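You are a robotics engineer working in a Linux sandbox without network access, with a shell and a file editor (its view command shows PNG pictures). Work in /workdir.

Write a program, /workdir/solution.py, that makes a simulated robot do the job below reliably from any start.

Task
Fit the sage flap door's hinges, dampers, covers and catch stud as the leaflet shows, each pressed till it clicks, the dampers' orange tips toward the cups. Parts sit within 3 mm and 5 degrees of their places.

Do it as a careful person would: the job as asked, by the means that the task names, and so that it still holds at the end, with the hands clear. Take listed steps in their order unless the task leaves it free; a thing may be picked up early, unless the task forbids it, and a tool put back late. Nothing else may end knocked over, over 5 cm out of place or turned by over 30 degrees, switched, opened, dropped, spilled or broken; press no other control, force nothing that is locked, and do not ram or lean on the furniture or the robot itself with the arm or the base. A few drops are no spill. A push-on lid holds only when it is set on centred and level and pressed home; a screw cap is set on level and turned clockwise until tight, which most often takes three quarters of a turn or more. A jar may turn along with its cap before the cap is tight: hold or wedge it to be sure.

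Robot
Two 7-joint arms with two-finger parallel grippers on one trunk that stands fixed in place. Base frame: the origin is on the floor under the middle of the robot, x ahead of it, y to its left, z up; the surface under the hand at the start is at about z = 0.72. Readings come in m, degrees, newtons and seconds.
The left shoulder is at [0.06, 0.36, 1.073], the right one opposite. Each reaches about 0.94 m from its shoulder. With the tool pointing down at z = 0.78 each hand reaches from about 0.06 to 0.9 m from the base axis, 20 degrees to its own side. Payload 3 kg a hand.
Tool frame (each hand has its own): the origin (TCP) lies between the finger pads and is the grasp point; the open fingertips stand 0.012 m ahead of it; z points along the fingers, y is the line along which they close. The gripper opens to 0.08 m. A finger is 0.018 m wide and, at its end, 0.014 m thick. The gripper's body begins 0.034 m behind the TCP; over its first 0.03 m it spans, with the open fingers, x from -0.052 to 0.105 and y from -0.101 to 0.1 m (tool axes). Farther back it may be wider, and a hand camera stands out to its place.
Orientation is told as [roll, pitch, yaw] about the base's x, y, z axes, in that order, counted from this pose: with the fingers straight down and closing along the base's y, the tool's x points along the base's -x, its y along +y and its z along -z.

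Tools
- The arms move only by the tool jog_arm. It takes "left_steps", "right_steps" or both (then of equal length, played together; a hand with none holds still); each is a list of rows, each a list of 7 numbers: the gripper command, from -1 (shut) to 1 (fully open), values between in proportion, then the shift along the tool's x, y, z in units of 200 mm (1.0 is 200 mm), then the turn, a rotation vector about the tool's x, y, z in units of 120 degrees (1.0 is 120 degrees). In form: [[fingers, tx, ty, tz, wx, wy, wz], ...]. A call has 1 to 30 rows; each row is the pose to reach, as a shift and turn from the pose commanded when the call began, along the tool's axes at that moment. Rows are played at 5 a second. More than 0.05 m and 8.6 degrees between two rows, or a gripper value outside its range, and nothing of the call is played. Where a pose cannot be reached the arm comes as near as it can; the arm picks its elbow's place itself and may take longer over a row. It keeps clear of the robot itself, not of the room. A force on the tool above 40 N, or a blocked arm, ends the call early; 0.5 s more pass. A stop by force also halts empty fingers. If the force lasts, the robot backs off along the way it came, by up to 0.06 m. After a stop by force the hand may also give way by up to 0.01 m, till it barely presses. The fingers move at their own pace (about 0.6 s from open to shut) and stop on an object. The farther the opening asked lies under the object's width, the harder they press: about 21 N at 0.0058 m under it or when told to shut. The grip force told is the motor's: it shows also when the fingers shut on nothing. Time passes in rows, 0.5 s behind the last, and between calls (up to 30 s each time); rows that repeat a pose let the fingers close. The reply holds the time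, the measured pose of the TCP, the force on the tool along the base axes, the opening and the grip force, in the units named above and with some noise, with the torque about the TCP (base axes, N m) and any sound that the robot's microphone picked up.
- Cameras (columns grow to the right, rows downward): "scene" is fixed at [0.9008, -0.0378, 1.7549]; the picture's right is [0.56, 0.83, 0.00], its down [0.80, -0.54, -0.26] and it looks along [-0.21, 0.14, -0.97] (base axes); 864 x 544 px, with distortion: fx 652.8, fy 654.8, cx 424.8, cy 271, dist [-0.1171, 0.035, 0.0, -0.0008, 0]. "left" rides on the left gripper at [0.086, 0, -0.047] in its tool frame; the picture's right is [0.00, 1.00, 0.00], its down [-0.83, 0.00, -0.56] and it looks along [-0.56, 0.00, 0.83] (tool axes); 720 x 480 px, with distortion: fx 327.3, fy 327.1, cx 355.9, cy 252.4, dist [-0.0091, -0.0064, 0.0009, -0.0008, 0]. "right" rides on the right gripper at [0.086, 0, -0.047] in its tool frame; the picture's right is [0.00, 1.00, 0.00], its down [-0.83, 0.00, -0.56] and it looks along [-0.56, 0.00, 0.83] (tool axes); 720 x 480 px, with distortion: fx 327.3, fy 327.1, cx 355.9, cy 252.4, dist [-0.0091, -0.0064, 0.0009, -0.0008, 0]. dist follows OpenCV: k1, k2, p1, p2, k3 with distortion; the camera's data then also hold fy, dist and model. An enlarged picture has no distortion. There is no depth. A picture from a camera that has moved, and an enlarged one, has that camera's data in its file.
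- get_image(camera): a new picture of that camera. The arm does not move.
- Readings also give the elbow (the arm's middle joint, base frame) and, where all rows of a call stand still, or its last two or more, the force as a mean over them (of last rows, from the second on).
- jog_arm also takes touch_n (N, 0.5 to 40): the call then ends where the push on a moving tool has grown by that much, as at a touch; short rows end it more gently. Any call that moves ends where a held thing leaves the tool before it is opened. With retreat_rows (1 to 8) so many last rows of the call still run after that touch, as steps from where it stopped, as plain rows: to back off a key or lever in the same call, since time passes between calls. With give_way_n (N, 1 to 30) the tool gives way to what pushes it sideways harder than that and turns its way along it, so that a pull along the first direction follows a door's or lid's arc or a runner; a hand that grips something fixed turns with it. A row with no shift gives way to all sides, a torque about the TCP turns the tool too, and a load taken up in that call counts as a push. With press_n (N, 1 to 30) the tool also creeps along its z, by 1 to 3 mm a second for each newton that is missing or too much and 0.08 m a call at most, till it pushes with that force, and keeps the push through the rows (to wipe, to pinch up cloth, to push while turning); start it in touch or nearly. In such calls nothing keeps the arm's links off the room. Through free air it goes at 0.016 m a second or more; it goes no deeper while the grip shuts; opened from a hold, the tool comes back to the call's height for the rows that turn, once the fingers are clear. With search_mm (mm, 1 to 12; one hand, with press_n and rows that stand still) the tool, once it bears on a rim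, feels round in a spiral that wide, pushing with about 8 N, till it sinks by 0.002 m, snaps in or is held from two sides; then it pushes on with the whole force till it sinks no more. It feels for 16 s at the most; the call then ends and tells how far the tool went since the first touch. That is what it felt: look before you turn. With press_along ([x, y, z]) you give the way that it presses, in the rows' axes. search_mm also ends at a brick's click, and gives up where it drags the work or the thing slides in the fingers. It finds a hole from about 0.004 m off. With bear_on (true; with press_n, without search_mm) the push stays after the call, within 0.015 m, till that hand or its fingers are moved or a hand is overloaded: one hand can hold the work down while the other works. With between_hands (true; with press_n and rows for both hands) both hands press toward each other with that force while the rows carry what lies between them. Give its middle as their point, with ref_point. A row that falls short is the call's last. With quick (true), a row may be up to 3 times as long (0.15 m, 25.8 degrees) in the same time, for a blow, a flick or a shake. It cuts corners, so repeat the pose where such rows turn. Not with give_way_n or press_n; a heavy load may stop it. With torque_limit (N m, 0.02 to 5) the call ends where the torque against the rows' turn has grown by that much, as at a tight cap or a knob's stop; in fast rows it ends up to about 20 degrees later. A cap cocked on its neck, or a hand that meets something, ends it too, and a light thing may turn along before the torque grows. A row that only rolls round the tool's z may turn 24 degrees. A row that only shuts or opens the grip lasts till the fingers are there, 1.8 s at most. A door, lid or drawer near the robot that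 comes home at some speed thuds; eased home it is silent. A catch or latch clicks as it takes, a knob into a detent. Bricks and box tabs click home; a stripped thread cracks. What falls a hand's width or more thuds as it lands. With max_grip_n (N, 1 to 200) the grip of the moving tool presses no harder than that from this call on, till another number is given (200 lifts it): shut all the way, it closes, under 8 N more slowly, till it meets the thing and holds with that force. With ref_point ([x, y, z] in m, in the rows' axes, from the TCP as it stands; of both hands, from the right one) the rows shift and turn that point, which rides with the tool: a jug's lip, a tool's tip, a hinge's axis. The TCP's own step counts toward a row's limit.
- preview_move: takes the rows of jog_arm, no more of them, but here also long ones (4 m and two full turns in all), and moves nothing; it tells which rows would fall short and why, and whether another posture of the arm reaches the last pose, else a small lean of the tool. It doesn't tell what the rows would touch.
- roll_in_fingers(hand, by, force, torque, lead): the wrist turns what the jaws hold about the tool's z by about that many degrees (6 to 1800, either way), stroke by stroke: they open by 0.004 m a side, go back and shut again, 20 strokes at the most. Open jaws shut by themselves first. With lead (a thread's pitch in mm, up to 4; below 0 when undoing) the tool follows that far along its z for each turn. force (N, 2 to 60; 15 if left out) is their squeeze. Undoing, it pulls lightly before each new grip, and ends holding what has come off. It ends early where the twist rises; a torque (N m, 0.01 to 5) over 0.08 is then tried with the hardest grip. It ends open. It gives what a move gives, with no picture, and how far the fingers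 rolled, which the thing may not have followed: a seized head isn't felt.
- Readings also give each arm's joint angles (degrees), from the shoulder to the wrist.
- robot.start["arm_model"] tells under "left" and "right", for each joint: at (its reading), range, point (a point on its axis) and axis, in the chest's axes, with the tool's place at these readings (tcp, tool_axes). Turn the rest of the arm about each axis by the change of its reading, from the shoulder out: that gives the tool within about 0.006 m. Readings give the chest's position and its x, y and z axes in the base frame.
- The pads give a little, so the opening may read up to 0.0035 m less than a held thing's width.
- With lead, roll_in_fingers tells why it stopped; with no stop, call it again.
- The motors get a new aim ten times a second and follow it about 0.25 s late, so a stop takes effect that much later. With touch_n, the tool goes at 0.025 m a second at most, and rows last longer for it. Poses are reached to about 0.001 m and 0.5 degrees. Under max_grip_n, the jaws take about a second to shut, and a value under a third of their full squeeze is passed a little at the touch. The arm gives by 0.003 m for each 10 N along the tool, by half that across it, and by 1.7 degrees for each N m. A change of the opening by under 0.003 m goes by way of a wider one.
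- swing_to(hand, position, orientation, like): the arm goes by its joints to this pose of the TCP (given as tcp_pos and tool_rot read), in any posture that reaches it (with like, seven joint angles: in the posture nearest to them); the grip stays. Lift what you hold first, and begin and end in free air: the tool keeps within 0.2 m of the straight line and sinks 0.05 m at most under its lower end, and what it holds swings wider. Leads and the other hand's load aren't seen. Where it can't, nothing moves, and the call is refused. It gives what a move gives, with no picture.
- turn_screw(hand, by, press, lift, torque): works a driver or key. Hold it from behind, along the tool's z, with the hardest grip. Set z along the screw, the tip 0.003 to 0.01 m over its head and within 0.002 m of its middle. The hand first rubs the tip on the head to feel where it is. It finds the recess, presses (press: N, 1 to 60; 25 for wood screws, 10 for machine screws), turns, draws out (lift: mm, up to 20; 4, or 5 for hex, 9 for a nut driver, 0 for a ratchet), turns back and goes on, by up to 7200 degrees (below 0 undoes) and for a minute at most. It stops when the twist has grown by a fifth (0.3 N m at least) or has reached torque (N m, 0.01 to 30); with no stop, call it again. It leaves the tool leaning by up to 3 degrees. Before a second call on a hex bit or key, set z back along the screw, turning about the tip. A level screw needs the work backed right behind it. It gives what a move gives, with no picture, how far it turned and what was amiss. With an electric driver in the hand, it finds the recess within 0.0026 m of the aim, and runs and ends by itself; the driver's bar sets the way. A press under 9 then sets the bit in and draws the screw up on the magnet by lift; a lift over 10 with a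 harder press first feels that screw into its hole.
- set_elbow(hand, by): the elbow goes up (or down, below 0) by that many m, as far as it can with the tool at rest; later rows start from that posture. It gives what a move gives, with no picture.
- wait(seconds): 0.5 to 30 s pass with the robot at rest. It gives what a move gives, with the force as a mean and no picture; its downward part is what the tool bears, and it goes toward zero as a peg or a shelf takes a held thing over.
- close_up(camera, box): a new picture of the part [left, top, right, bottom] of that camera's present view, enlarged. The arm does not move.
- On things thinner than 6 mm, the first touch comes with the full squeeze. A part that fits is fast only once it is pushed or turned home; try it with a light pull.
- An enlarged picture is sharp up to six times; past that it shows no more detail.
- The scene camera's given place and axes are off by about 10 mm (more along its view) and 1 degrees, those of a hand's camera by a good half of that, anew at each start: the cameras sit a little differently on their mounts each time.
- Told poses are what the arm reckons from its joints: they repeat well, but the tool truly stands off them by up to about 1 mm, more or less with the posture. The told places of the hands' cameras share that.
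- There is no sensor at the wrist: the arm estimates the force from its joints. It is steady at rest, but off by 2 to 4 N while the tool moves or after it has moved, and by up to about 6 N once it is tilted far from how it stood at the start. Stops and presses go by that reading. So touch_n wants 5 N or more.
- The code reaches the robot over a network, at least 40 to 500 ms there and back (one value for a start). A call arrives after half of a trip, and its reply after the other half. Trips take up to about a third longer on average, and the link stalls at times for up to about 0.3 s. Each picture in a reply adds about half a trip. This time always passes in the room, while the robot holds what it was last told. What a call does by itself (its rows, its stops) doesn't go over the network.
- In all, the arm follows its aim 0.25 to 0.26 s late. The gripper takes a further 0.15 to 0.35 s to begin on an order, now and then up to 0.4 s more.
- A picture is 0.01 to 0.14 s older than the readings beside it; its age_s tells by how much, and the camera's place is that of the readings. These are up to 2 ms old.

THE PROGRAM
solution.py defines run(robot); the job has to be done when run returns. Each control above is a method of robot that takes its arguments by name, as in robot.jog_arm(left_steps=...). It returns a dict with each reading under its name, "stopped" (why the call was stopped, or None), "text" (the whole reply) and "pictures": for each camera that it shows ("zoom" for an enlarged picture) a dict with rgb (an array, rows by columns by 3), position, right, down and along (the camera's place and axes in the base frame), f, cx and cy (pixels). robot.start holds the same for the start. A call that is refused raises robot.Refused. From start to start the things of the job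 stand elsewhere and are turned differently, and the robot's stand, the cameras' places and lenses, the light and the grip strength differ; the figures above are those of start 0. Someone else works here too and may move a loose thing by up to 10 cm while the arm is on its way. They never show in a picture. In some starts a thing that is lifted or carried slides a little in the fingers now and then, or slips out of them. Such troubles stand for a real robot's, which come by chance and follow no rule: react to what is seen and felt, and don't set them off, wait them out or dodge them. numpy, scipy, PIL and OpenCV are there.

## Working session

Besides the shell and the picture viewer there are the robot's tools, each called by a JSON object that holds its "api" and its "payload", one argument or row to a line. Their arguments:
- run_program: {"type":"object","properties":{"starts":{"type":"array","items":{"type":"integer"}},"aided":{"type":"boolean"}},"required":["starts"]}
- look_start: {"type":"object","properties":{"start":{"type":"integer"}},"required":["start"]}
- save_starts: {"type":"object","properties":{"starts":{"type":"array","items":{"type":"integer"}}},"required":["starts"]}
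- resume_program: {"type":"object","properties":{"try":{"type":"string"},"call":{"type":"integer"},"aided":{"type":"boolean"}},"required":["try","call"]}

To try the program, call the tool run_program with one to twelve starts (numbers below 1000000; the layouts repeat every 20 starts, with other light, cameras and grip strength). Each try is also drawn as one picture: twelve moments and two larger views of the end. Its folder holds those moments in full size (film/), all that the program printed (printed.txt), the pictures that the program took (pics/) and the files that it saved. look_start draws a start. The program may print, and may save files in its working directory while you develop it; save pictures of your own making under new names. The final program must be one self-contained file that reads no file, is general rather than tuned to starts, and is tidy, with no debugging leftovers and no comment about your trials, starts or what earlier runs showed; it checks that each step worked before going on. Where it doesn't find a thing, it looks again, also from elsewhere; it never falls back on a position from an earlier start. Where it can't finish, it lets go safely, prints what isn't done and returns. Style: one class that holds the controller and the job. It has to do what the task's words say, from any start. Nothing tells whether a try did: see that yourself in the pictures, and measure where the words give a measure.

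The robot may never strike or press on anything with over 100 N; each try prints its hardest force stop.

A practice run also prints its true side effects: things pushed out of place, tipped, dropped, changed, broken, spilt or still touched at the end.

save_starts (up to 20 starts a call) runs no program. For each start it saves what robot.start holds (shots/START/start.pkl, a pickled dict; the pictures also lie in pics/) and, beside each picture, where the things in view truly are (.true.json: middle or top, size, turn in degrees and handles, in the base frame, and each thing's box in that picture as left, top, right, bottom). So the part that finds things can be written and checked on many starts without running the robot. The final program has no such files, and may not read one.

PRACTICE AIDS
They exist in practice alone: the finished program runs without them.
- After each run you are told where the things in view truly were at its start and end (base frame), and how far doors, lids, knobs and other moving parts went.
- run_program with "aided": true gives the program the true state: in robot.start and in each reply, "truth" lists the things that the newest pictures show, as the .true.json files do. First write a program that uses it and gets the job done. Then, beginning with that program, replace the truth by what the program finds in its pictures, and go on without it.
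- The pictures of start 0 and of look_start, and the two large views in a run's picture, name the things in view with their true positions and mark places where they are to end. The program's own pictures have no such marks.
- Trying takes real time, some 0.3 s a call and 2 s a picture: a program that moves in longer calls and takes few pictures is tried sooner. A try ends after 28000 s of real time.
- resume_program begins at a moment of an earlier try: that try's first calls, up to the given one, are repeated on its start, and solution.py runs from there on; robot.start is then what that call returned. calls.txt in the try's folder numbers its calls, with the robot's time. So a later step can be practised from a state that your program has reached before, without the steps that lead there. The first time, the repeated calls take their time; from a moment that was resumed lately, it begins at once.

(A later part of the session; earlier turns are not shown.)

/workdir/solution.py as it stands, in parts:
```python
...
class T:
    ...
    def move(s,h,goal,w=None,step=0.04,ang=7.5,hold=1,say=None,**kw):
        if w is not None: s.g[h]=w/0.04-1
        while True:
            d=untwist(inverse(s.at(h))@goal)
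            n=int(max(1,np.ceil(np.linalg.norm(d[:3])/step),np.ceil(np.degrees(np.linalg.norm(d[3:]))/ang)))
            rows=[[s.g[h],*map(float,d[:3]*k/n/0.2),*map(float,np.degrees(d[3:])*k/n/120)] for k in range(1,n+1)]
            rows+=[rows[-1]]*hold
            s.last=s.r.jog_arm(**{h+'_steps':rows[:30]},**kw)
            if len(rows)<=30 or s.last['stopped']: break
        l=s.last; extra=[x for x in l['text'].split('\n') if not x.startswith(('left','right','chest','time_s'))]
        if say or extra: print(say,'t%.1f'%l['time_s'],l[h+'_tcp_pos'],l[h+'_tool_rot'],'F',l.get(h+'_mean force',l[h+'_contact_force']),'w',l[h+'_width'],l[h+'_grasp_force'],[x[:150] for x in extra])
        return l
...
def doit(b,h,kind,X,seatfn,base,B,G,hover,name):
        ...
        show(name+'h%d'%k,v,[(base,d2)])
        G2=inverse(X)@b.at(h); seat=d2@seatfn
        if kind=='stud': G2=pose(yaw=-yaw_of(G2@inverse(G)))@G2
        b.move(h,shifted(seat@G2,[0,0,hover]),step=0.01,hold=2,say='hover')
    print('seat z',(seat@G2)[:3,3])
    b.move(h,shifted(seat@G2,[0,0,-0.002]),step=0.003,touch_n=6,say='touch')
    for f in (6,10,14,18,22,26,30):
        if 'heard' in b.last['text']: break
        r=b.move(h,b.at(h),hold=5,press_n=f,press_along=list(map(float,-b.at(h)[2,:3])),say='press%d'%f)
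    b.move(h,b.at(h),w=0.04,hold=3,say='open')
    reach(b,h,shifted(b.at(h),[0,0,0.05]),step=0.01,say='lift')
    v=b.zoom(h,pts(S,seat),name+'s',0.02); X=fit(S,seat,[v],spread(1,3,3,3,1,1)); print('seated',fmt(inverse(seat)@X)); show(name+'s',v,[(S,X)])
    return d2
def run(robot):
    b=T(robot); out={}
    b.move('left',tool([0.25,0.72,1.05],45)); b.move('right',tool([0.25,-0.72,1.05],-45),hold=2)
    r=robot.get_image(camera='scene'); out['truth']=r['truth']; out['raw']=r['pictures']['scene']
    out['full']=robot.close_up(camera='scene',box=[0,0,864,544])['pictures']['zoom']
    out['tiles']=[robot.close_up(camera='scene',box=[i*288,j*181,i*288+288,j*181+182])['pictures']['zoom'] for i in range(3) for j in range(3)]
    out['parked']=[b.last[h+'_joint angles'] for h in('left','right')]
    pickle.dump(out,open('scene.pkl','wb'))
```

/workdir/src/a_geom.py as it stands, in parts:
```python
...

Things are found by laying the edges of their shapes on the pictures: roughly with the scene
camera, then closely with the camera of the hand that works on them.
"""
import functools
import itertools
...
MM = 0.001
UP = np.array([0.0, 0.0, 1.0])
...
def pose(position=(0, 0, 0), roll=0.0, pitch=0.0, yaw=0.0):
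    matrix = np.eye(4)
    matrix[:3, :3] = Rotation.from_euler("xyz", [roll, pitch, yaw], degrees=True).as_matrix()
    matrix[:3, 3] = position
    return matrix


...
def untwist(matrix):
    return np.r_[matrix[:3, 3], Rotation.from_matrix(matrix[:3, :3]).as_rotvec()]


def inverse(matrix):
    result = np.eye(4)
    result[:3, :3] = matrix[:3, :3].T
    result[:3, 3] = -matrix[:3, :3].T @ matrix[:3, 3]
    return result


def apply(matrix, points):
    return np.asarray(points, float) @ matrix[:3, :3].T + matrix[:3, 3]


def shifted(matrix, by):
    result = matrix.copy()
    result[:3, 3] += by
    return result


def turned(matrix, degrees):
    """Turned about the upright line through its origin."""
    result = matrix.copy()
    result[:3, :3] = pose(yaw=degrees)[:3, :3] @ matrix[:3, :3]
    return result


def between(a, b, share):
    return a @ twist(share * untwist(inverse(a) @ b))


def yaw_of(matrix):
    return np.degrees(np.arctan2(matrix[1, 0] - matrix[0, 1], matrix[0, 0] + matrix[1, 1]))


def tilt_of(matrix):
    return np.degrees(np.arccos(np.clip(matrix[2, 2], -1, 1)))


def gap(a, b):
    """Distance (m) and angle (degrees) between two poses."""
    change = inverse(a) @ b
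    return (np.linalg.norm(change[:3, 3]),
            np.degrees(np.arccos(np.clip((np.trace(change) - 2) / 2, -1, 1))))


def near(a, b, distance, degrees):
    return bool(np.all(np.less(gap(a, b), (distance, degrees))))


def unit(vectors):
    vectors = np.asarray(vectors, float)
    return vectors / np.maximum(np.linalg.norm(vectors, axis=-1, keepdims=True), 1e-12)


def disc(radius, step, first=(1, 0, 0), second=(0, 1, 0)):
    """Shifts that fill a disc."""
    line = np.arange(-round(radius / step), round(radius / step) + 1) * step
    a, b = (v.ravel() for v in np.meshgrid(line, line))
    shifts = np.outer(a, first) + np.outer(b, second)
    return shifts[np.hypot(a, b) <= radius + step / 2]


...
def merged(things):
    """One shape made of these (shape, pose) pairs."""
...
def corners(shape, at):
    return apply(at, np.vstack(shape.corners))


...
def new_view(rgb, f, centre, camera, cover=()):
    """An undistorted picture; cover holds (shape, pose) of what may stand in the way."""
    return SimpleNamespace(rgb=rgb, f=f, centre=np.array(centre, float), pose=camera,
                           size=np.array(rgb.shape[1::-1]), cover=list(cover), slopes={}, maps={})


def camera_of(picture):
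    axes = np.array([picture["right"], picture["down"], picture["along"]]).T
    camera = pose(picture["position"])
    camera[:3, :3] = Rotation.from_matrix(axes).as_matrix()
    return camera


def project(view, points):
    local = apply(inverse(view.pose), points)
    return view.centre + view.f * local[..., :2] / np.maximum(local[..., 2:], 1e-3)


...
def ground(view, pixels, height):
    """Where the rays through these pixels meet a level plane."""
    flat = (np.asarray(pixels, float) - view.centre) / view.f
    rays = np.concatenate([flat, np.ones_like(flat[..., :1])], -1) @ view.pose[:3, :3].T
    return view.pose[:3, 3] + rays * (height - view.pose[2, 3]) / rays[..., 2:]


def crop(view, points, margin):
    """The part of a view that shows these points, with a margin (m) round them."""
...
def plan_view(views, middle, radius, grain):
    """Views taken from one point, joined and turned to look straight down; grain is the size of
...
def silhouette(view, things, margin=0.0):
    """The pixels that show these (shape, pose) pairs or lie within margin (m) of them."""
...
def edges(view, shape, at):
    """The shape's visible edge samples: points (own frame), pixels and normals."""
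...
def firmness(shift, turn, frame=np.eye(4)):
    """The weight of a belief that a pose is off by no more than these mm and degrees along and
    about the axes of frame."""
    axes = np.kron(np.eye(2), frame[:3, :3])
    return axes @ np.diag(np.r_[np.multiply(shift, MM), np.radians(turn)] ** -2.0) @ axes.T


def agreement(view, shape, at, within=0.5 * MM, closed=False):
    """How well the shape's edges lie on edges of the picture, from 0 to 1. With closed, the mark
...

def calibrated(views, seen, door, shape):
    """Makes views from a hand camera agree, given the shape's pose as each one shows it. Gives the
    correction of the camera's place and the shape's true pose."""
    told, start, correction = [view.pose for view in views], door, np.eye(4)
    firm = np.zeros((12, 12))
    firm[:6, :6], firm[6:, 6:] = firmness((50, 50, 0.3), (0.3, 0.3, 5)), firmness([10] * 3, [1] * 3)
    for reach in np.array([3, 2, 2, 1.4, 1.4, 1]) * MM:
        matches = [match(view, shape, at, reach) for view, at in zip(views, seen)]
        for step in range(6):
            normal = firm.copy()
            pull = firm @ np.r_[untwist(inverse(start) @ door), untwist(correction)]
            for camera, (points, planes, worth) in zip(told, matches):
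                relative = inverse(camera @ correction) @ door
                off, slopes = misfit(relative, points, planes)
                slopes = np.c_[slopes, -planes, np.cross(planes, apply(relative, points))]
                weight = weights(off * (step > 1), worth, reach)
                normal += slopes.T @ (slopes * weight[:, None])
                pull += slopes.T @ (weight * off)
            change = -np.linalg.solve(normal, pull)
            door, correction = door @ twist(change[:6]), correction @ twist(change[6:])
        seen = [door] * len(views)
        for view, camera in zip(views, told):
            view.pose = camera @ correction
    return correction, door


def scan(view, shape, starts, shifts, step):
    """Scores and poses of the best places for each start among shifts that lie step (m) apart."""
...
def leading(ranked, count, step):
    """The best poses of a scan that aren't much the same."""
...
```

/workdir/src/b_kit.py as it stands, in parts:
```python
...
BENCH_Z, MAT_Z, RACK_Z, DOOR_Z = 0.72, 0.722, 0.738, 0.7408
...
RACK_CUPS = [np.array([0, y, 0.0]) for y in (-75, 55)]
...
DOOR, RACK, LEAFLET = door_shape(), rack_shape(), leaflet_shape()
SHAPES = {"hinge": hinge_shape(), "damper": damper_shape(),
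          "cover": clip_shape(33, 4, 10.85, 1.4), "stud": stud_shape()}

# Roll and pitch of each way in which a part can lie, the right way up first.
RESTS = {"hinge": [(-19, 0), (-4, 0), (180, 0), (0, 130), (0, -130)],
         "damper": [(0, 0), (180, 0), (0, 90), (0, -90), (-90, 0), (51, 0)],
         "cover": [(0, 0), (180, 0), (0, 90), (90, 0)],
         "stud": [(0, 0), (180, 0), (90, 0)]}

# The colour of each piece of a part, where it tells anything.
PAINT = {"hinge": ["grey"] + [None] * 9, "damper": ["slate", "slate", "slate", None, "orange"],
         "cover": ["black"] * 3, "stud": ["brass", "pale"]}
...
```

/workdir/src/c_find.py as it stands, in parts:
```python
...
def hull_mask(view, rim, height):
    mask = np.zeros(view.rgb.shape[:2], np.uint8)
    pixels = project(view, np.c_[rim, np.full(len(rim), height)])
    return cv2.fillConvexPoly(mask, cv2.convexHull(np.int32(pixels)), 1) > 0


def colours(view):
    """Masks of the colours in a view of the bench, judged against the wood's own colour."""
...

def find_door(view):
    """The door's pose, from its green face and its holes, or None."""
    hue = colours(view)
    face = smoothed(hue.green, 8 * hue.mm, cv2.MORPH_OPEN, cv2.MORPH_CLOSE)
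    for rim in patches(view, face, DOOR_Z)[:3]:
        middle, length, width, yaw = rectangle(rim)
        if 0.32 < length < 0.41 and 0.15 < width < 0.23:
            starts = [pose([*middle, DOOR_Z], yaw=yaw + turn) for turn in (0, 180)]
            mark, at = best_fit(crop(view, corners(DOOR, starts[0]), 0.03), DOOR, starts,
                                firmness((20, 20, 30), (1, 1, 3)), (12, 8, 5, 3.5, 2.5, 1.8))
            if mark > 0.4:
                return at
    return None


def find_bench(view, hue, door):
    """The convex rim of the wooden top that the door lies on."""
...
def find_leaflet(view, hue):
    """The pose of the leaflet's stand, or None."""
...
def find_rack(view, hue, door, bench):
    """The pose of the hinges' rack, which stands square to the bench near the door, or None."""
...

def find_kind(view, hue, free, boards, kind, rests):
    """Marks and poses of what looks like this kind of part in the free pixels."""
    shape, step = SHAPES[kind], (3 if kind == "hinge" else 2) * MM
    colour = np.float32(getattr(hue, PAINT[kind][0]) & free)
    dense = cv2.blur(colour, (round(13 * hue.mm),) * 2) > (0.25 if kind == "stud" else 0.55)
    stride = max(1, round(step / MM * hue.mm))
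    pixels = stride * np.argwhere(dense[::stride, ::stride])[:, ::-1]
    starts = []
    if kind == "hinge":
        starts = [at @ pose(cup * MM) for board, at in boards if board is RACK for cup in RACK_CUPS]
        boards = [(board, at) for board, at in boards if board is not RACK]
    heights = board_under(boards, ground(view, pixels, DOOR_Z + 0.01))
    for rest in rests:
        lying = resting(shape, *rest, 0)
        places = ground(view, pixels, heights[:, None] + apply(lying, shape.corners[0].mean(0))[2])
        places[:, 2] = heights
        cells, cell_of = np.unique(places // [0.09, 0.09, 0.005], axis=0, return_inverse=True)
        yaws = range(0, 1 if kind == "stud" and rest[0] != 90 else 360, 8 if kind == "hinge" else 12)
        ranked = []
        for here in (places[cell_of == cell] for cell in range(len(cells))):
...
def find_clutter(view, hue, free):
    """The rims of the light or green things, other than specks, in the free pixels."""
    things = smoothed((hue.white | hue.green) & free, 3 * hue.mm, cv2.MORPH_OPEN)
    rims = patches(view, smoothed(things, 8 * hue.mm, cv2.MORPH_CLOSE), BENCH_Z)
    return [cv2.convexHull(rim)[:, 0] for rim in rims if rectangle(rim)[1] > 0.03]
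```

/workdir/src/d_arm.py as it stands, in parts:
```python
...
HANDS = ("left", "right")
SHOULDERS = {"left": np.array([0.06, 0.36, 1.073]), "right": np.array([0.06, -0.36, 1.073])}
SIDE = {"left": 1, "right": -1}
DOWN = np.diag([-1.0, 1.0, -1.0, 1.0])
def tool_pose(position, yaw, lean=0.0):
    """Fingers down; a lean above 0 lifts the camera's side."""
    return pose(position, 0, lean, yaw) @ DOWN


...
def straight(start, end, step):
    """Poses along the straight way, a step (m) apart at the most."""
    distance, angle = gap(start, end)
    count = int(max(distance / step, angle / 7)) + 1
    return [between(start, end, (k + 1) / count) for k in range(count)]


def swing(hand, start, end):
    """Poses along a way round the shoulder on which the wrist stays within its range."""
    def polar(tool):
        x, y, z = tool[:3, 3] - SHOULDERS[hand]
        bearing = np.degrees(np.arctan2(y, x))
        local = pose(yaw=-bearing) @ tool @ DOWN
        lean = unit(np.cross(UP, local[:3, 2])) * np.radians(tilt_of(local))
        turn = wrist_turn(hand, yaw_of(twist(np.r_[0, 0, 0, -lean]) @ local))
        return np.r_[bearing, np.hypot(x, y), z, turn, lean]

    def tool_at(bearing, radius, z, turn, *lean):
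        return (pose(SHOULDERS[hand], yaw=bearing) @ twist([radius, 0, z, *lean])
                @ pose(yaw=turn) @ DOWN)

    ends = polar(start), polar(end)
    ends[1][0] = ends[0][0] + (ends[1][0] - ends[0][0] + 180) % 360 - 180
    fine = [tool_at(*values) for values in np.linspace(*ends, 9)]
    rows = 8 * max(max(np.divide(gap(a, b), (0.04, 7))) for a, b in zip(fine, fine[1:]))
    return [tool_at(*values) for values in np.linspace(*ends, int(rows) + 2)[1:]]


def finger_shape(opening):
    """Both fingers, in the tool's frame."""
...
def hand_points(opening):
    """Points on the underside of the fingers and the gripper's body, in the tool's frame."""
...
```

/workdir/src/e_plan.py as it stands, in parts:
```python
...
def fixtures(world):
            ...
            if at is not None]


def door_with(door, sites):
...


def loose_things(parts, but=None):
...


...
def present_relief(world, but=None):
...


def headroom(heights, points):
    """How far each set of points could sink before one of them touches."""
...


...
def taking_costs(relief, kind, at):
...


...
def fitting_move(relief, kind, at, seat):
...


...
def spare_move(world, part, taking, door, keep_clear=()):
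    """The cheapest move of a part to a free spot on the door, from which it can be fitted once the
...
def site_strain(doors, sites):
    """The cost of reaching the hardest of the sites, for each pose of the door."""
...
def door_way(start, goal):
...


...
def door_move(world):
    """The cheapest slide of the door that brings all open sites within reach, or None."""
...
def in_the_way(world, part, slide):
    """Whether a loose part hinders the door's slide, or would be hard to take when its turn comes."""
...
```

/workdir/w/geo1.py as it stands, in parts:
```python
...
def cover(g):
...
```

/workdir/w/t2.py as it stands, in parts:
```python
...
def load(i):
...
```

```bash
cd /workdir; python3 - <<'E'
s=open('src/a_geom.py').read()
s+='''

def locate(view, shape, starts, shifts, firm):
    """The agreement and the pose of a shape that lies within these shifts of one of the starts."""
    return best_fit(view, shape, leading(scan(view, shape, starts, shifts, 1.5 * MM), 4, MM), firm)
'''
open('src/a_geom.py','w').write(s)

s=open('src/c_find.py').read()
s=s.replace('''def find_door(view):
    """The door's pose, from its green face and its holes, or None."""''','''def find_door(view, done):
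    """The pose of the door with these sites done, from its green face and its holes, or None."""''')
s=s.replace('''            mark, at = best_fit(crop(view, corners(DOOR, starts[0]), 0.03), DOOR, starts,
                                firmness((20, 20, 30), (1, 1, 3)), (12, 8, 5, 3.5, 2.5, 1.8))
            if mark > 0.4:
                return at
    return None
''','''            mark, at = best_fit(crop(view, corners(DOOR, starts[0]), 0.07),
                                merged(door_with(np.eye(4), done)), starts,
                                firmness((20, 20, 30), (1, 1, 3)), (12, 8, 5, 3.5, 2.5, 1.8))
            if mark > 0.35:
                return at
    return None


def find_door_near(view, door):
    """Mark and pose of the bare door in a wide view from a hand, given roughly where it lies."""
    plan = plan_view([view], door[:3, 3], 0.27, MM)
    ranked = scan(plan, DOOR, [turned(door, turn) for turn in (-2, 0, 2)], disc(0.06, 0.004), 0.004)
    return best_fit(view, DOOR, leading(ranked, 4, 0.004), firmness((10, 10, 10), (1, 1, 2)),
                    (12, 8, 5, 3, 2, 1.4))
''')
s=s.replace('''        boards = [(board, at) for board, at in boards if board is not RACK]
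''','''        boards = [(board, at) for board, at in boards if board is not RACK]
''')
s=s.replace("def find_kind(view, hue, free, boards, kind, rests):","def find_kind(view, hue, free, world, kind, rests):")
s=s.replace('''    starts = []
    if kind == "hinge":
        starts = [at @ pose(cup * MM) for board, at in boards if board is RACK for cup in RACK_CUPS]
        boards = [(board, at) for board, at in boards if board is not RACK]
''','''    starts = [world.door @ site.seat @ pose(3 * MM * UP) for site in open_sites(world, kind)]
    boards = [(DOOR, world.door)]
    if world.rack is not None and kind == "hinge":
        starts += [world.rack @ pose(cup * MM) for cup in RACK_CUPS]
    elif world.rack is not None:
        boards.append((RACK, world.rack))
''')
s+='''

def middle_of(kind, at):
    points = corners(SHAPES[kind], np.eye(4))
    return apply(at, (points.min(0) + points.max(0)) / 2)


def likeliest(view, world, marked, taken):
    """The best marked of these (mark, kind, pose) that don't overlap and that the door needs."""
    parts = []
    for mark, kind, at in sorted(marked, key=lambda entry: -entry[0]):
        refuted = any(kind == other and near(at, where, 0.005, 180) for other, where in world.refuted)
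        if (mark > world.least_mark and not refuted
                and sum(part.kind == kind for part in parts) < len(open_sites(world, kind))):
            own = silhouette(view, [(SHAPES[kind], at)])
            if taken[own].mean() < 0.3:
                parts.append(SimpleNamespace(kind=kind, at=at))
                taken |= own
    return parts


def find_parts(view, world, thorough):
    """The loose parts and the clutter in a plan view; thorough also tries the unlikely rests."""
    hue = colours(view)
    leaflet = [thing for thing in fixtures(world) if thing[0] is LEAFLET]
    known = silhouette(view, leaflet + door_with(world.door, world.done)[1:], 0.003)
    free = hull_mask(view, world.bench, BENCH_Z) & ~known

    def search(*kinds):
        marked = [(mark * (1 if tilt_of(at) < 30 or kind == "stud" else 0.8), kind, at)
                  for kind in kinds if open_sites(world, kind) for mark, at in find_kind(
                      view, hue, free, world, kind, RESTS[kind][:None if thorough else USUAL[kind]])]
        return likeliest(view, world, marked, np.zeros_like(free))

    hinges = search("hinge")
    free &= ~silhouette(view, loose_things(hinges), 0.003)
    clutter = find_clutter(view, hue, free & ~silhouette(view, [(DOOR, world.door)], 0.004))
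    for rim in clutter:
        free &= ~hull_mask(view, rim, BENCH_Z)
    return hinges + search("damper", "cover", "stud"), clutter
'''
s=s.replace("def likeliest(view, world, marked, taken):","def likeliest(view, world, marked):").replace("    parts = []\n    for mark, kind","    parts, taken = [], np.zeros(view.rgb.shape[:2], bool)\n    for mark, kind").replace("likeliest(view, world, marked, np.zeros_like(free))","likeliest(view, world, marked)").replace("world.least_mark","0.3")
open('src/c_find.py','w').write(s)
s=open('src/b_kit.py').read()
s=s.replace('''
# The colour of each piece''','''USUAL = {"hinge": 2, "damper": 1, "cover": 1, "stud": 3}

# The colour of each piece''').replace("the right way up first.","the right way up first, and how many\n# of them are usual.")
open('src/b_kit.py','w').write(s)
E
cat > src/f_job.py <<'E'


# ---------------------------------------------------------------- the controller and the job

def require(condition, trouble):
    if not condition:
        raise RuntimeError(trouble)


class DoorFitter:
    """Drives the robot through the job. A step that goes wrong raises RuntimeError; the work then
    goes on from a new survey of the bench."""

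    def __init__(self, robot):
        self.robot, self.readings = robot, robot.start
        self.lenses = robot.start["pictures"]
        self.mounts = {name: inverse(self.carrier(name)) @ camera_of(picture)
                       for name, picture in self.lenses.items()}
        self.corrections = {name: np.eye(4) for name in self.lenses}
        self.openings = {hand: 0.08 for hand in HANDS}
        self.clicks = 0
        self.load = None
        self.world = SimpleNamespace(door=None, rack=None, leaflet=None, bench=None, clutter=[],
                                     loose=[], done=[], refuted=[])

    # ------------------------------------------------------------ moving

    def tool(self, hand):
        return pose(self.readings[f"{hand}_tcp_pos"], *self.readings[f"{hand}_tool_rot"]) @ DOWN

    def width(self, hand):
        return self.readings[f"{hand}_width"]

    def push(self, hand):
        """The upward force on a hand."""
        return self.readings.get(f"{hand}_mean force", self.readings[f"{hand}_contact_force"])[2]

    def play(self, ways, **options):
        """One call that leads the hands through their poses; tells whether it ran to its end."""
        steps = {}
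        for hand, way in ways.items():
            changes = [untwist(inverse(self.tool(hand)) @ tool) for tool in way]
            steps[f"{hand}_steps"] = [[float(value) for value in (
                self.openings[hand] / 0.04 - 1, *change[:3] / 0.2, *np.degrees(change[3:]) / 120)]
                for change in changes]
        self.readings = self.robot.jog_arm(**steps, **options)
        self.clicks += any(line.startswith("heard") and "snap" in line
                           for line in self.readings["text"].splitlines())
        if self.load and self.width(self.load.hand) < self.load.width - 0.005:
            kind, self.load = self.load.part.kind, None
            raise RuntimeError(f"the {kind} slipped out of the fingers")
        return not self.readings["stopped"]

    def follow(self, ways):
        """Leads the hands along their ways through free air."""
        for first in range(0, max(map(len, ways.values())), 16):
            legs = {hand: way[first:first + 16] for hand, way in ways.items()}
            require(self.play(legs), f"a move was stopped: {self.readings['stopped']}")
            for hand, leg in legs.items():
                if not near(self.tool(hand), leg[-1], 0.008, 1.5):
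                    self.play({hand: straight(self.tool(hand), leg[-1], 0.02)[:16]})
                    require(near(self.tool(hand), leg[-1], 0.008, 1.5), "a move fell short")

    def move(self, hand, goal, step=0.02):
        self.follow({hand: straight(self.tool(hand), goal, step)})

    def rise(self, hand, by):
        self.move(hand, shifted(self.tool(hand), by * UP), 0.012)

    def feel_down(self, hand, goal, force):
        """Comes down till it touches; gives the height that is left."""
        self.play({hand: straight(self.tool(hand), goal, 0.004)[:30]}, touch_n=force)
        return self.tool(hand)[2, 3] - goal[2, 3]

    def set_fingers(self, hand, opening):
        self.openings[hand] = opening
        self.play({hand: [self.tool(hand)] * 3})

    def travel(self, hand, goal):
        """Goes to the goal over all that is known to stand on the way."""
        start, points = self.tool(hand), hand_points(self.width(hand))
        level = min(0.95, max(start[2, 3], goal[2, 3]))
        if self.world.bench is not None:
            if self.load:
                points = np.vstack([points, corners(SHAPES[self.load.part.kind], self.load.held)])
            heights = present_relief(self.world)[0]
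            level = max([level] + [
                tool[2, 3] + 0.012 - headroom(heights, apply(tool, points))
                for tool in swing(hand, start, goal, 0.008)])
        ends = [shifted(tool, max(0, level - tool[2, 3]) * UP) for tool in (start, goal)]
        if ends[0][2, 3] > start[2, 3] + 0.003:
            self.move(hand, ends[0])
        self.follow({hand: swing(hand, self.tool(hand), ends[1], 0.04)})
        if ends[1][2, 3] > goal[2, 3] + MM:
            self.move(hand, goal)

    def park(self, *hands):
        """Takes hands aside, out of each other's way and out of the scene camera's view."""
        for hand in hands:
            place = tool_pose((0.25, 0.72 * SIDE[hand], 1.05), 45 * SIDE[hand])
            if not near(self.tool(hand), place, 0.02, 5):
                self.travel(hand, place)

    def hover(self, hand, tool, height):
        """Brings one empty hand over a tool pose, with its fingers out of its camera's way."""
        self.park(*set(HANDS) - {hand})
        self.openings[hand] = 0.06
        self.travel(hand, shifted(tool, height * UP))

    # ------------------------------------------------------------ looking

    def carrier(self, camera):
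        return self.tool(camera) if camera in HANDS else np.eye(4)

    def zoom(self, camera, box):
        picture = self.robot.close_up(camera=camera, box=[int(v) for v in box])["pictures"]["zoom"]
        told = camera_of(picture)
        view = new_view(picture["rgb"], picture["f"], (picture["cx"], picture["cy"]),
                        told @ self.corrections[camera])
        if camera in HANDS:
            view.tool = told @ inverse(self.mounts[camera])
            view.cover.append((finger_shape(self.width(camera)), view.tool))
        return view

    def look(self, camera, points=None, margin=0.0):
        """An enlarged view of these points and a margin (m) round them, else the whole view."""
        lens = self.lenses[camera]
        whole = new_view(lens["rgb"], lens["f"], (lens["cx"], lens["cy"]),
                         self.carrier(camera) @ self.mounts[camera] @ self.corrections[camera])
        part = whole if points is None else crop(whole, points, margin)
        corner = np.rint(whole.centre - part.centre)
        return self.zoom(camera, [*corner, *(corner + part.size)])

    def calibrate_hand(self, hand, door):
        """Finds how a hand's camera sits, from views of the door; gives the door's pose."""
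        out = (door[:3, 3] - SHOULDERS[hand])[:2]
        spot = [*(SHOULDERS[hand][:2] + unit(out) * min(np.linalg.norm(out), 0.68)), DOOR_Z]
        bearing, views, seen = np.degrees(np.arctan2(out[1], out[0])), [], []
        self.corrections[hand] = np.eye(4)
        for turn, lean in ((85, 0), (0, -12), (-90, 10), (-175, 12)):
            self.hover(hand, tool_pose(spot, bearing + SIDE[hand] * turn, lean), 0.15)
            view = self.look(hand)
            mark, at = find_door_near(view, door)
            if mark > 0.4:
                views.append(view)
                seen.append(at)
        require(len(views) >= 3, f"the {hand} hand's camera doesn't find the door")
        self.corrections[hand], door = calibrated(views, seen, door, DOOR)
        require(sum(agreement(view, DOOR, door, MM) > 0.35 for view in views) >= 3,
                f"the {hand} hand's views of the door don't agree")
        return door

    def calibrate(self):
        """Finds the door and, with its help, how each camera sits."""
        self.park(*HANDS)
        self.corrections["scene"] = np.eye(4)
        overview = self.look("scene")
        rough = find_door(overview, [])
        require(rough is not None, "the door isn't found")
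        middle = ground(overview, project(overview, rough[:3, 3]), DOOR_Z)
        doors = [self.calibrate_hand(hand, pose(middle, yaw=yaw_of(rough))) for hand in HANDS]
        self.park(*HANDS)
        seen = find_door(self.look("scene", corners(DOOR, rough), 0.05), [])
        require(seen is not None and near(*doors, 0.008, 2)
                and np.linalg.norm(np.subtract(*project(overview, [seen[:3, 3], rough[:3, 3]]))) < 4,
                "the door has moved")
        self.world.door = between(*doors, 0.5)
        self.corrections["scene"] = inverse(overview.pose) @ self.world.door @ inverse(seen) @ overview.pose

    def survey(self, thorough=False):
        """Finds the door and all that lies round it with the scene camera."""
        world = self.world
        self.park(*HANDS)
        height, width = self.lenses["scene"]["rgb"].shape[:2]
        views = [self.zoom("scene", np.multiply([i, k, i + 1, k + 1], [width / 3, height / 3] * 2))
                 for i in range(3) for k in range(3)]
        middle = np.r_[world.door[:2, 3], BENCH_Z]
        coarse, fine = (plan_view(views, middle, 0.56, grain) for grain in (1.4 * MM, 0.7 * MM))
        door = find_door(fine, world.done)
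        require(door is not None, "the door isn't found")
        world.door = pose(ground(fine, project(fine, door[:3, 3]), DOOR_Z), yaw=yaw_of(door))
        hue = colours(coarse)
        if world.bench is None:
            world.bench = find_bench(coarse, hue, world.door)
        if world.leaflet is None:
            world.leaflet = find_leaflet(coarse, hue)
        if world.rack is None:
            world.rack = find_rack(coarse, hue, world.door, world.bench)
        world.loose, world.clutter = find_parts(fine, world, thorough)

    def sight_door(self, view, spot):
        """Measures the door round a spot, given in its frame, in a close view."""
        at = self.world.door @ spot
        mark, at = locate(view, merged(door_with(inverse(spot), self.world.done)), [at],
                          disc(0.009, 1.5 * MM), firmness((3, 3, 0.7), (0.4, 0.4, 0.7)))
        require(mark > 0.35, "the door isn't where it was")
        self.world.door = at @ inverse(spot)

    def sight_part(self, hand, part):
        """Measures a loose part under a hand."""
        shape = SHAPES[part.kind]
        view = self.look(hand, corners(shape, part.at), 0.02)
        view.cover += fixtures(self.world) + door_with(self.world.door, self.world.done)
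        mark, at = locate(view, shape, [turned(part.at, turn) for turn in (-6, 0, 6)],
                          disc(0.012, 1.5 * MM), firmness((3, 3, 1), (2, 2, 4)))
        if mark < 0.42:
            self.world.refuted.append((part.kind, part.at))
            raise RuntimeError(f"the {part.kind} isn't where it was seen")
        part.at = at

    def sight_load(self, view):
        """Measures how the held part sits in the fingers."""
        shape, at = SHAPES[self.load.part.kind], view.tool @ self.load.held
        starts = [view.tool @ pose(pitch=slip) @ self.load.held for slip in range(-18, 19, 6)]
        mark, at = locate(view, shape, starts, disc(0.009, 1.5 * MM, *view.tool[:3, [0, 2]].T),
                          firmness((3, 0.7, 3), (1.5, 5, 1.5), view.tool))
        require(mark > 0.35, f"the {self.load.part.kind} isn't seen in the fingers")
        self.load.held = inverse(view.tool) @ at
        view.cover.append((shape, at))

    # ------------------------------------------------------------ handling parts

    def take(self, part, plan):
        """Picks a part up for the move that plan() gives; gives that move."""
        move = plan()
        for _ in range(4):
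            require(move.cost < np.inf, f"there is no way to move the {part.kind}")
            hand = move.hand
            self.hover(hand, part.at @ move.grasp.tool, 0.05)
            self.sight_part(hand, part)
            move = plan()
            if (move.cost < np.inf and move.hand == hand and
                    near(self.tool(hand), shifted(part.at @ move.grasp.tool, 0.05 * UP), 0.025, 25)):
                break
        else:
            raise RuntimeError(f"no grasp of the {part.kind} holds up")
        tool = part.at @ move.grasp.tool
        self.openings[hand] = move.grasp.opening
        self.move(hand, shifted(tool, 0.035 * UP))
        require(self.feel_down(hand, tool, 8) < 0.003, f"the fingers met something at the {part.kind}")
        self.set_fingers(hand, 0)
        require(-0.0035 < self.width(hand) - move.grasp.width < 0.002, f"the {part.kind} isn't gripped")
        self.world.loose = [other for other in self.world.loose if other is not part]
        self.load = SimpleNamespace(hand=hand, part=part, width=move.grasp.width,
                                    opening=move.grasp.opening, held=inverse(self.tool(hand)) @ part.at)
        self.rise(hand, 0.025)
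        return move

    def let_go(self):
        load, self.load = self.load, None
        self.set_fingers(load.hand, load.opening)
        self.rise(load.hand, 0.04)

    def put_down(self, at):
        """Sets the held part down at that pose."""
        hand, part, tool = self.load.hand, self.load.part, at @ inverse(self.load.held)
        self.travel(hand, shifted(tool, 0.02 * UP))
        self.feel_down(hand, shifted(tool, -0.002 * UP), 6)
        part.at = at
        self.world.loose.append(part)
        self.let_go()

    def set_aside(self, part, slide=None):
        """Moves a part to a free spot on the door."""
        world = self.world
        keep_clear = np.vstack([hold.points for hold in slide.holds.values()]) if slide else ()
        move = self.take(part, lambda: spare_move(
            world, part, taking_costs(present_relief(world, part), part.kind, part.at),
            slide.goal if slide else world.door, keep_clear))
        self.put_down(move.target)

    def line_up(self, site, seat):
        """Brings the held part right over its seat (door's frame); gives the tool's pose for when
        it is home."""
        hand, shape = self.load.hand, SHAPES[site.kind]
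        for height in (0.035, 0.022, 0.022, 0.022):
            home = self.world.door @ seat @ inverse(self.load.held)
            self.travel(hand, shifted(home, height * UP))
            view = self.look(hand, np.vstack([corners(shape, self.tool(hand) @ self.load.held),
                                              apply(self.world.door @ seat, disc(0.035, 0.01))]), 0.008)
            self.sight_load(view)
            self.sight_door(view, seat)
            expected, home = home, self.world.door @ seat @ inverse(self.load.held)
            if height < 0.03 and near(expected, home, 1.5 * MM, 1.5):
                self.move(hand, shifted(home, 0.016 * UP))
                return home
        raise RuntimeError(f"the {site.kind} doesn't hold still over its seat")

    def press_home(self, home):
        """Presses the held part down till it clicks; tells whether it did."""
        hand, clicks, rest = self.load.hand, self.clicks, self.push(self.load.hand)
        self.feel_down(hand, shifted(home, -0.002 * UP), 7)
        for force in (10, 16, 24):
            if self.clicks == clicks:
                self.play({hand: [self.tool(hand)] * 6}, press_n=force,
                          press_along=[float(-v) for v in self.tool(hand)[2, :3]])
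        ease = np.clip((self.push(hand) - rest - 2) * 0.4 * MM, 0, 0.012)
        self.play({hand: [shifted(self.tool(hand), ease * UP)]})
        return self.clicks > clicks

    def fit_part(self, part, site):
        world = self.world
        move = self.take(part, lambda: fitting_move(present_relief(world, part), part.kind, part.at,
                                                    world.door @ site.seat))
        hand, seat = move.hand, inverse(world.door) @ move.target
        for _ in range(3):
            if self.press_home(self.line_up(site, seat)):
                break
            self.rise(hand, 0.025)
        else:
            raise RuntimeError(f"{site.name} doesn't click")
        self.let_go()
        shape, at = SHAPES[site.kind], world.door @ seat
        view = self.look(hand, corners(shape, at), 0.015)
        view.cover += door_with(world.door, world.done)
        mark, found = best_fit(view, shape, [at], firmness((2, 2, 2), (2, 2, 2)))
        require(mark > 0.3 and near(at, found, 0.003, 5), f"{site.name} isn't in its place")
        world.done.append(site)

    def slide_door(self, slide):
        """Slides the door with both hands."""
        world = self.world
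        self.park(*HANDS)
        for hand, hold in slide.holds.items():
            self.openings[hand] = 0.06
            self.travel(hand, shifted(world.door @ hold.tool, 0.06 * UP))
            spot = pose([*hold.tool[:2, 3], 0])
            self.sight_door(self.look(hand, apply(world.door @ spot, disc(0.06, 0.02))), spot)
            tool = world.door @ hold.tool
            self.openings[hand] = hold.opening
            self.move(hand, shifted(tool, 0.025 * UP))
            require(self.feel_down(hand, tool, 8) < 0.003, "the fingers met something at the door")
            self.set_fingers(hand, hold.closed)
        way = door_way(world.door, slide.goal)[1:] @ inverse(world.door)
        for first in range(0, len(way), 24):
            ...
        self.play({hand: way @ self.tool(hand) for hand in HANDS})
        for hand, hold in slide.holds.items():
            self.set_fingers(hand, hold.opening)
        for hand in HANDS:
            self.rise(hand, 0.05)
        world.door = slide.goal
        self.survey()

    # ------------------------------------------------------------ the job

    def advance(self):
        """Does the next thing that the job needs."""
        world = self.world
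        slide = None
        if site_strain(world.door, open_sites(world)) == np.inf:
            slide = door_move(world)
            require(slide, "the door can't be brought within reach")
        for part in world.loose:
            if (in_the_way(world, part, slide)
                    and taking_costs(present_relief(world, part), part.kind, part.at).min() < np.inf):
                return self.set_aside(part, slide)
        if slide:
            return self.slide_door(slide)
        kind = open_sites(world)[0].kind
        options = [(fitting_move(present_relief(world, part), kind, part.at, world.door @ site.seat).cost,
                    part, site)
                   for part in world.loose if part.kind == kind for site in open_sites(world, kind)]
        require(options, f"no {kind} is found")
        cost, part, site = min(options, key=lambda option: option[0])
        return self.fit_part(part, site) if cost < np.inf else self.set_aside(part)

    def recover(self):
        """Puts back what is held and gets the hands clear."""
        if self.load:
            with contextlib.suppress(RuntimeError, self.robot.Refused):
                self.put_down(self.load.part.at)
            self.load = None
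        for hand in HANDS:
            with contextlib.suppress(RuntimeError, self.robot.Refused):
                if self.tool(hand)[2, 3] < 0.85:
                    self.set_fingers(hand, min(0.08, self.width(hand) + 0.008))
                    self.rise(hand, 0.05)

    def work(self):
        for attempt in range(12):
            try:
                if self.world.door is None:
                    self.calibrate()
                self.survey(thorough=attempt > 0)
                for _ in range(30):
                    if open_sites(self.world):
                        self.advance()
            except (RuntimeError, self.robot.Refused) as trouble:
                print(f"Setback: {trouble}.")
                self.recover()
            if not open_sites(self.world):
                break
        with contextlib.suppress(RuntimeError, self.robot.Refused):
            self.park(*HANDS)
        left = ", ".join(site.name for site in open_sites(self.world))
        print(f"Not done: {left}." if left else "All parts are fitted.")


def run(robot):
    DoorFitter(robot).work()
E
python3 - <<'E'
s=open('/workdir/src/f_job.py').read()
s=s.replace('''        for first in range(0, len(way), 24):
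            ...
''','')
open('/workdir/src/f_job.py','w').write(s)
s=open('/workdir/src/a_geom.py').read()
s=s.replace("import functools","import contextlib\nimport functools")
open('/workdir/src/a_geom.py','w').write(s)
s=open('/workdir/src/d_arm.py').read()
s=s.replace("def swing(hand, start, end):","def swing(hand, start, end, step):").replace("(0.04, 7))) for a, b","(step, step * 175))) for a, b")
open('/workdir/src/d_arm.py','w').write(s)
E
cat > w/hooks.py <<'E'


# ================================================================ development hooks
import pickle, time, traceback
_n=[0]; _log=open('log.txt','w'); _F=[None]
def _say(*a):
    print('%6.1f'%(_F[0].readings['time_s'] if _F[0] else 0),*a,file=_log,flush=True)
def _fmt(X): return 'None' if X is None else '[%.1f %.1f %.1f | %.1f %.1f %.1f]'%(*X[:3,3]*1e3,*Rotation.from_matrix(X[:3,:3]).as_euler('xyz',degrees=True))
def _name(shape):
    for k,v in list(SHAPES.items())+[('door',DOOR),('rack',RACK),('leaflet',LEAFLET)]:
        if v is shape: return k
    return 'site'
def _draw(v,items,name):
    im=(255*(np.ascontiguousarray(v.rgb[:,:,::-1])/255.)**0.7).astype(np.uint8)
    for sh,T in items:
        for p in edges(v,sh,T)[1]: cv2.circle(im,(int(p[0]*16),int(p[1]*16)),16,(0,255,0),-1,cv2.LINE_AA,4)
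    _n[0]+=1; fn='o%03d_%s'%(_n[0],name); cv2.imwrite(fn+'.jpg',im); return fn
def _bare(v): return dict(rgb=cv2.imencode('.png',v.rgb)[1],f=v.f,centre=v.centre,pose=v.pose,cover=v.cover,tool=getattr(v,'tool',None))
_best_fit=best_fit
def best_fit(view,shape,starts,firm,*a,**k):
    m,at=_best_fit(view,shape,starts,firm,*a,**k)
    fn=_draw(view,[(shape,at)] if at is not None else [],_name(shape))
    if hasattr(view,'tool'): pickle.dump((_bare(view),shape,starts,at),open(fn+'.pkl','wb'))
    _say('   fit',fn,'%.2f'%m,_fmt(at))
    return m,at
_find_parts=find_parts
def find_parts(view,world,thorough):
    t=time.process_time(); parts,cl=_find_parts(view,world,thorough)
    fn=_draw(view,loose_things(parts)+fixtures(world)+[(DOOR,world.door)],'survey')
    pickle.dump((_bare(view),{**vars(world),'done':[s.name for s in world.done]}),open(fn+'.pkl','wb'))
    _say('   parts',fn,'%.0fs'%(time.process_time()-t),'door',_fmt(world.door),'clutter',len(cl),*['\n          '+p.kind+_fmt(p.at) for p in parts])
    return parts,cl
def _short(a):
    if isinstance(a,np.ndarray) and a.shape==(4,4): return _fmt(a)
    if isinstance(a,SimpleNamespace): return getattr(a,'name',None) or (a.kind+_fmt(a.at) if hasattr(a,'kind') else ('goal'+_fmt(a.goal) if hasattr(a,'goal') else ('%s cost %.1f grasp %s open %.0f'%(a.hand,a.cost,_fmt(a.grasp.tool@DOWN),a.grasp.opening*1e3) if hasattr(a,'grasp') else '.')))
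    if isinstance(a,float): return '%.4f'%a
    return '' if callable(a) else str(a)[:60]
def _wrap(name):
    f=getattr(DoorFitter,name)
    def g(self,*a,**k):
        _F[0]=self; _say(name,*map(_short,a),*[f'{x}={_short(y)}' for x,y in k.items()])
        r=f(self,*a,**k)
        if name=='calibrate': _say('  corr',*[c+_fmt(x) for c,x in self.corrections.items()],'door',_fmt(self.world.door))
        if name=='sight_load': _say('   held',_fmt(self.load.held))
        if r is not None: _say('  ',name,'->',_short(r))
        return r
    setattr(DoorFitter,name,g)
for _m in vars(DoorFitter).copy():
    if not _m.startswith('_') and _m not in 'tool width push play follow move rise set_fingers travel park hover carrier zoom look advance work feel_down'.split(): _wrap(_m)
_play=DoorFitter.play
def _p(self,ways,**o):
    _F[0]=self
    try: return _play(self,ways,**o)
    finally:
        r=self.readings; extra=[x[:140] for x in r['text'].split('\n') if not x.startswith(('left','right','chest','time_s')) and x.strip()]
        for h,w in ways.items():
            d,a=gap(self.tool(h),w[-1])
            if o or extra or d>0.002 or a>1 or len(ways)>1 or (self.openings[h]==0 and len(w)==3): _say('     play',h,len(w),{k:v for k,v in o.items() if k!='press_along'},'left',np.round((self.tool(h)-w[-1])[:3,3]*1e3,1),'%.1fdeg'%a,'z %.1f'%(self.tool(h)[2,3]*1e3),'F',r.get(h+'_mean force',r[h+'_contact_force']),'w',r[h+'_width'],*extra,*(['J',r[h+'_joint angles']] if d>0.004 and not o else []))
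DoorFitter.play=_p
_print=print
def print(*a,**k):
    _print(*a,**k)
    if 'file' not in k: _say('##',*a)
def run(robot):
    t=time.time(); f=DoorFitter(robot)
    try: f.work()
    except Exception: print(traceback.format_exc()[-900:])
    print('sim %.0fs real %.0fs cpu %.0fs'%(f.readings['time_s'],time.time()-t,time.process_time()))
E
cat > build.sh <<'E'
#!/bin/bash
cd /workdir; if [ "$1" = final ]; then cat src/[a-f]_*.py > solution.py; else cat src/[a-f]_*.py w/hooks.py $2 > solution.py; fi; python3 -m py_compile solution.py
E
chmod +x build.sh; ./build.sh; python3 -m pyflakes solution.py 2>&1 | head
```

```text
python3.13: No module named pyflakes
```

{"api": "run_program", "payload": {
  "starts": [1]
}}

```text
start 1: the program ran to its end; ended at 706 s after 345 calls; force stops 0; side effects: none; picture: runs/012_start1/film.png
truly, at the start (base frame, m): sage flap door middle [0.51, -0.116, 0.731], turned -91.0 degrees; press-in hinge middle [0.411, 0.155, 0.746], turned -90.0 degrees; soft-close damper middle [0.293, -0.156, 0.731], turned -7.0 degrees; arm cover middle [0.331, -0.318, 0.727], turned -61.0 degrees; press-in hinge middle [0.541, 0.155, 0.746], turned -90.0 degrees; soft-close damper middle [0.306, 0.033, 0.731], turned 85.0 degrees; arm cover middle [0.373, 0.07, 0.729], turned 32.0 degrees; catch stud middle [0.25, 0.064, 0.73], turned 59.0 degrees; flap door leaflet middle [0.785, -0.034, 0.794], turned -88.0 degrees; surge cartridge middle [0.535, -0.495, 0.732], turned -90.0 degrees; yellow socket breaker middle [0.664, -0.505, 0.761], turned -90.0 degrees; black leakage switch middle [0.775, -0.44, 0.761], turned -90.0 degrees; green light breaker middle [0.664, -0.555, 0.761], turned -90.0 degrees; surge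 protector base middle [0.775, -0.5, 0.749], turned -90.0 degrees; green earth bar middle [0.523, -0.58, 0.731], turned -90.0 degrees
truly, at the end (base frame, m): sage flap door middle [0.51, -0.116, 0.731], turned -91.0 degrees; press-in hinge middle [0.61, -0.002, 0.749], turned -91.0 degrees; soft-close damper middle [0.594, -0.231, 0.768], turned -90.0 degrees; arm cover middle [0.331, -0.318, 0.727], turned -61.0 degrees; press-in hinge middle [0.608, -0.231, 0.749], turned -90.0 degrees; soft-close damper middle [0.596, -0.002, 0.768], turned -91.0 degrees; arm cover middle [0.634, -0.232, 0.762], turned 90.0 degrees; catch stud middle [0.25, 0.064, 0.73], turned 59.0 degrees; blue neutral bar middle [0.523, -0.68, 0.731], turned -90.0 degrees; green earth bar middle [0.523, -0.58, 0.731], turned -90.0 degrees
Setback: the cover isn't where it was seen.
Setback: a move fell short.
Setback: a move fell short.
Setback: a move fell short.
Setback: a move fell short.
Setback: a move fell short.
Setback: a move fell short.
Setback: a move fell short.
Setback: a move fell short.
Setback: a move fell short.
Setback: a move fell short.
Setback: a move fell short.
Not done: cover 1, stud.
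sim 706s real 761s cpu 110s
```

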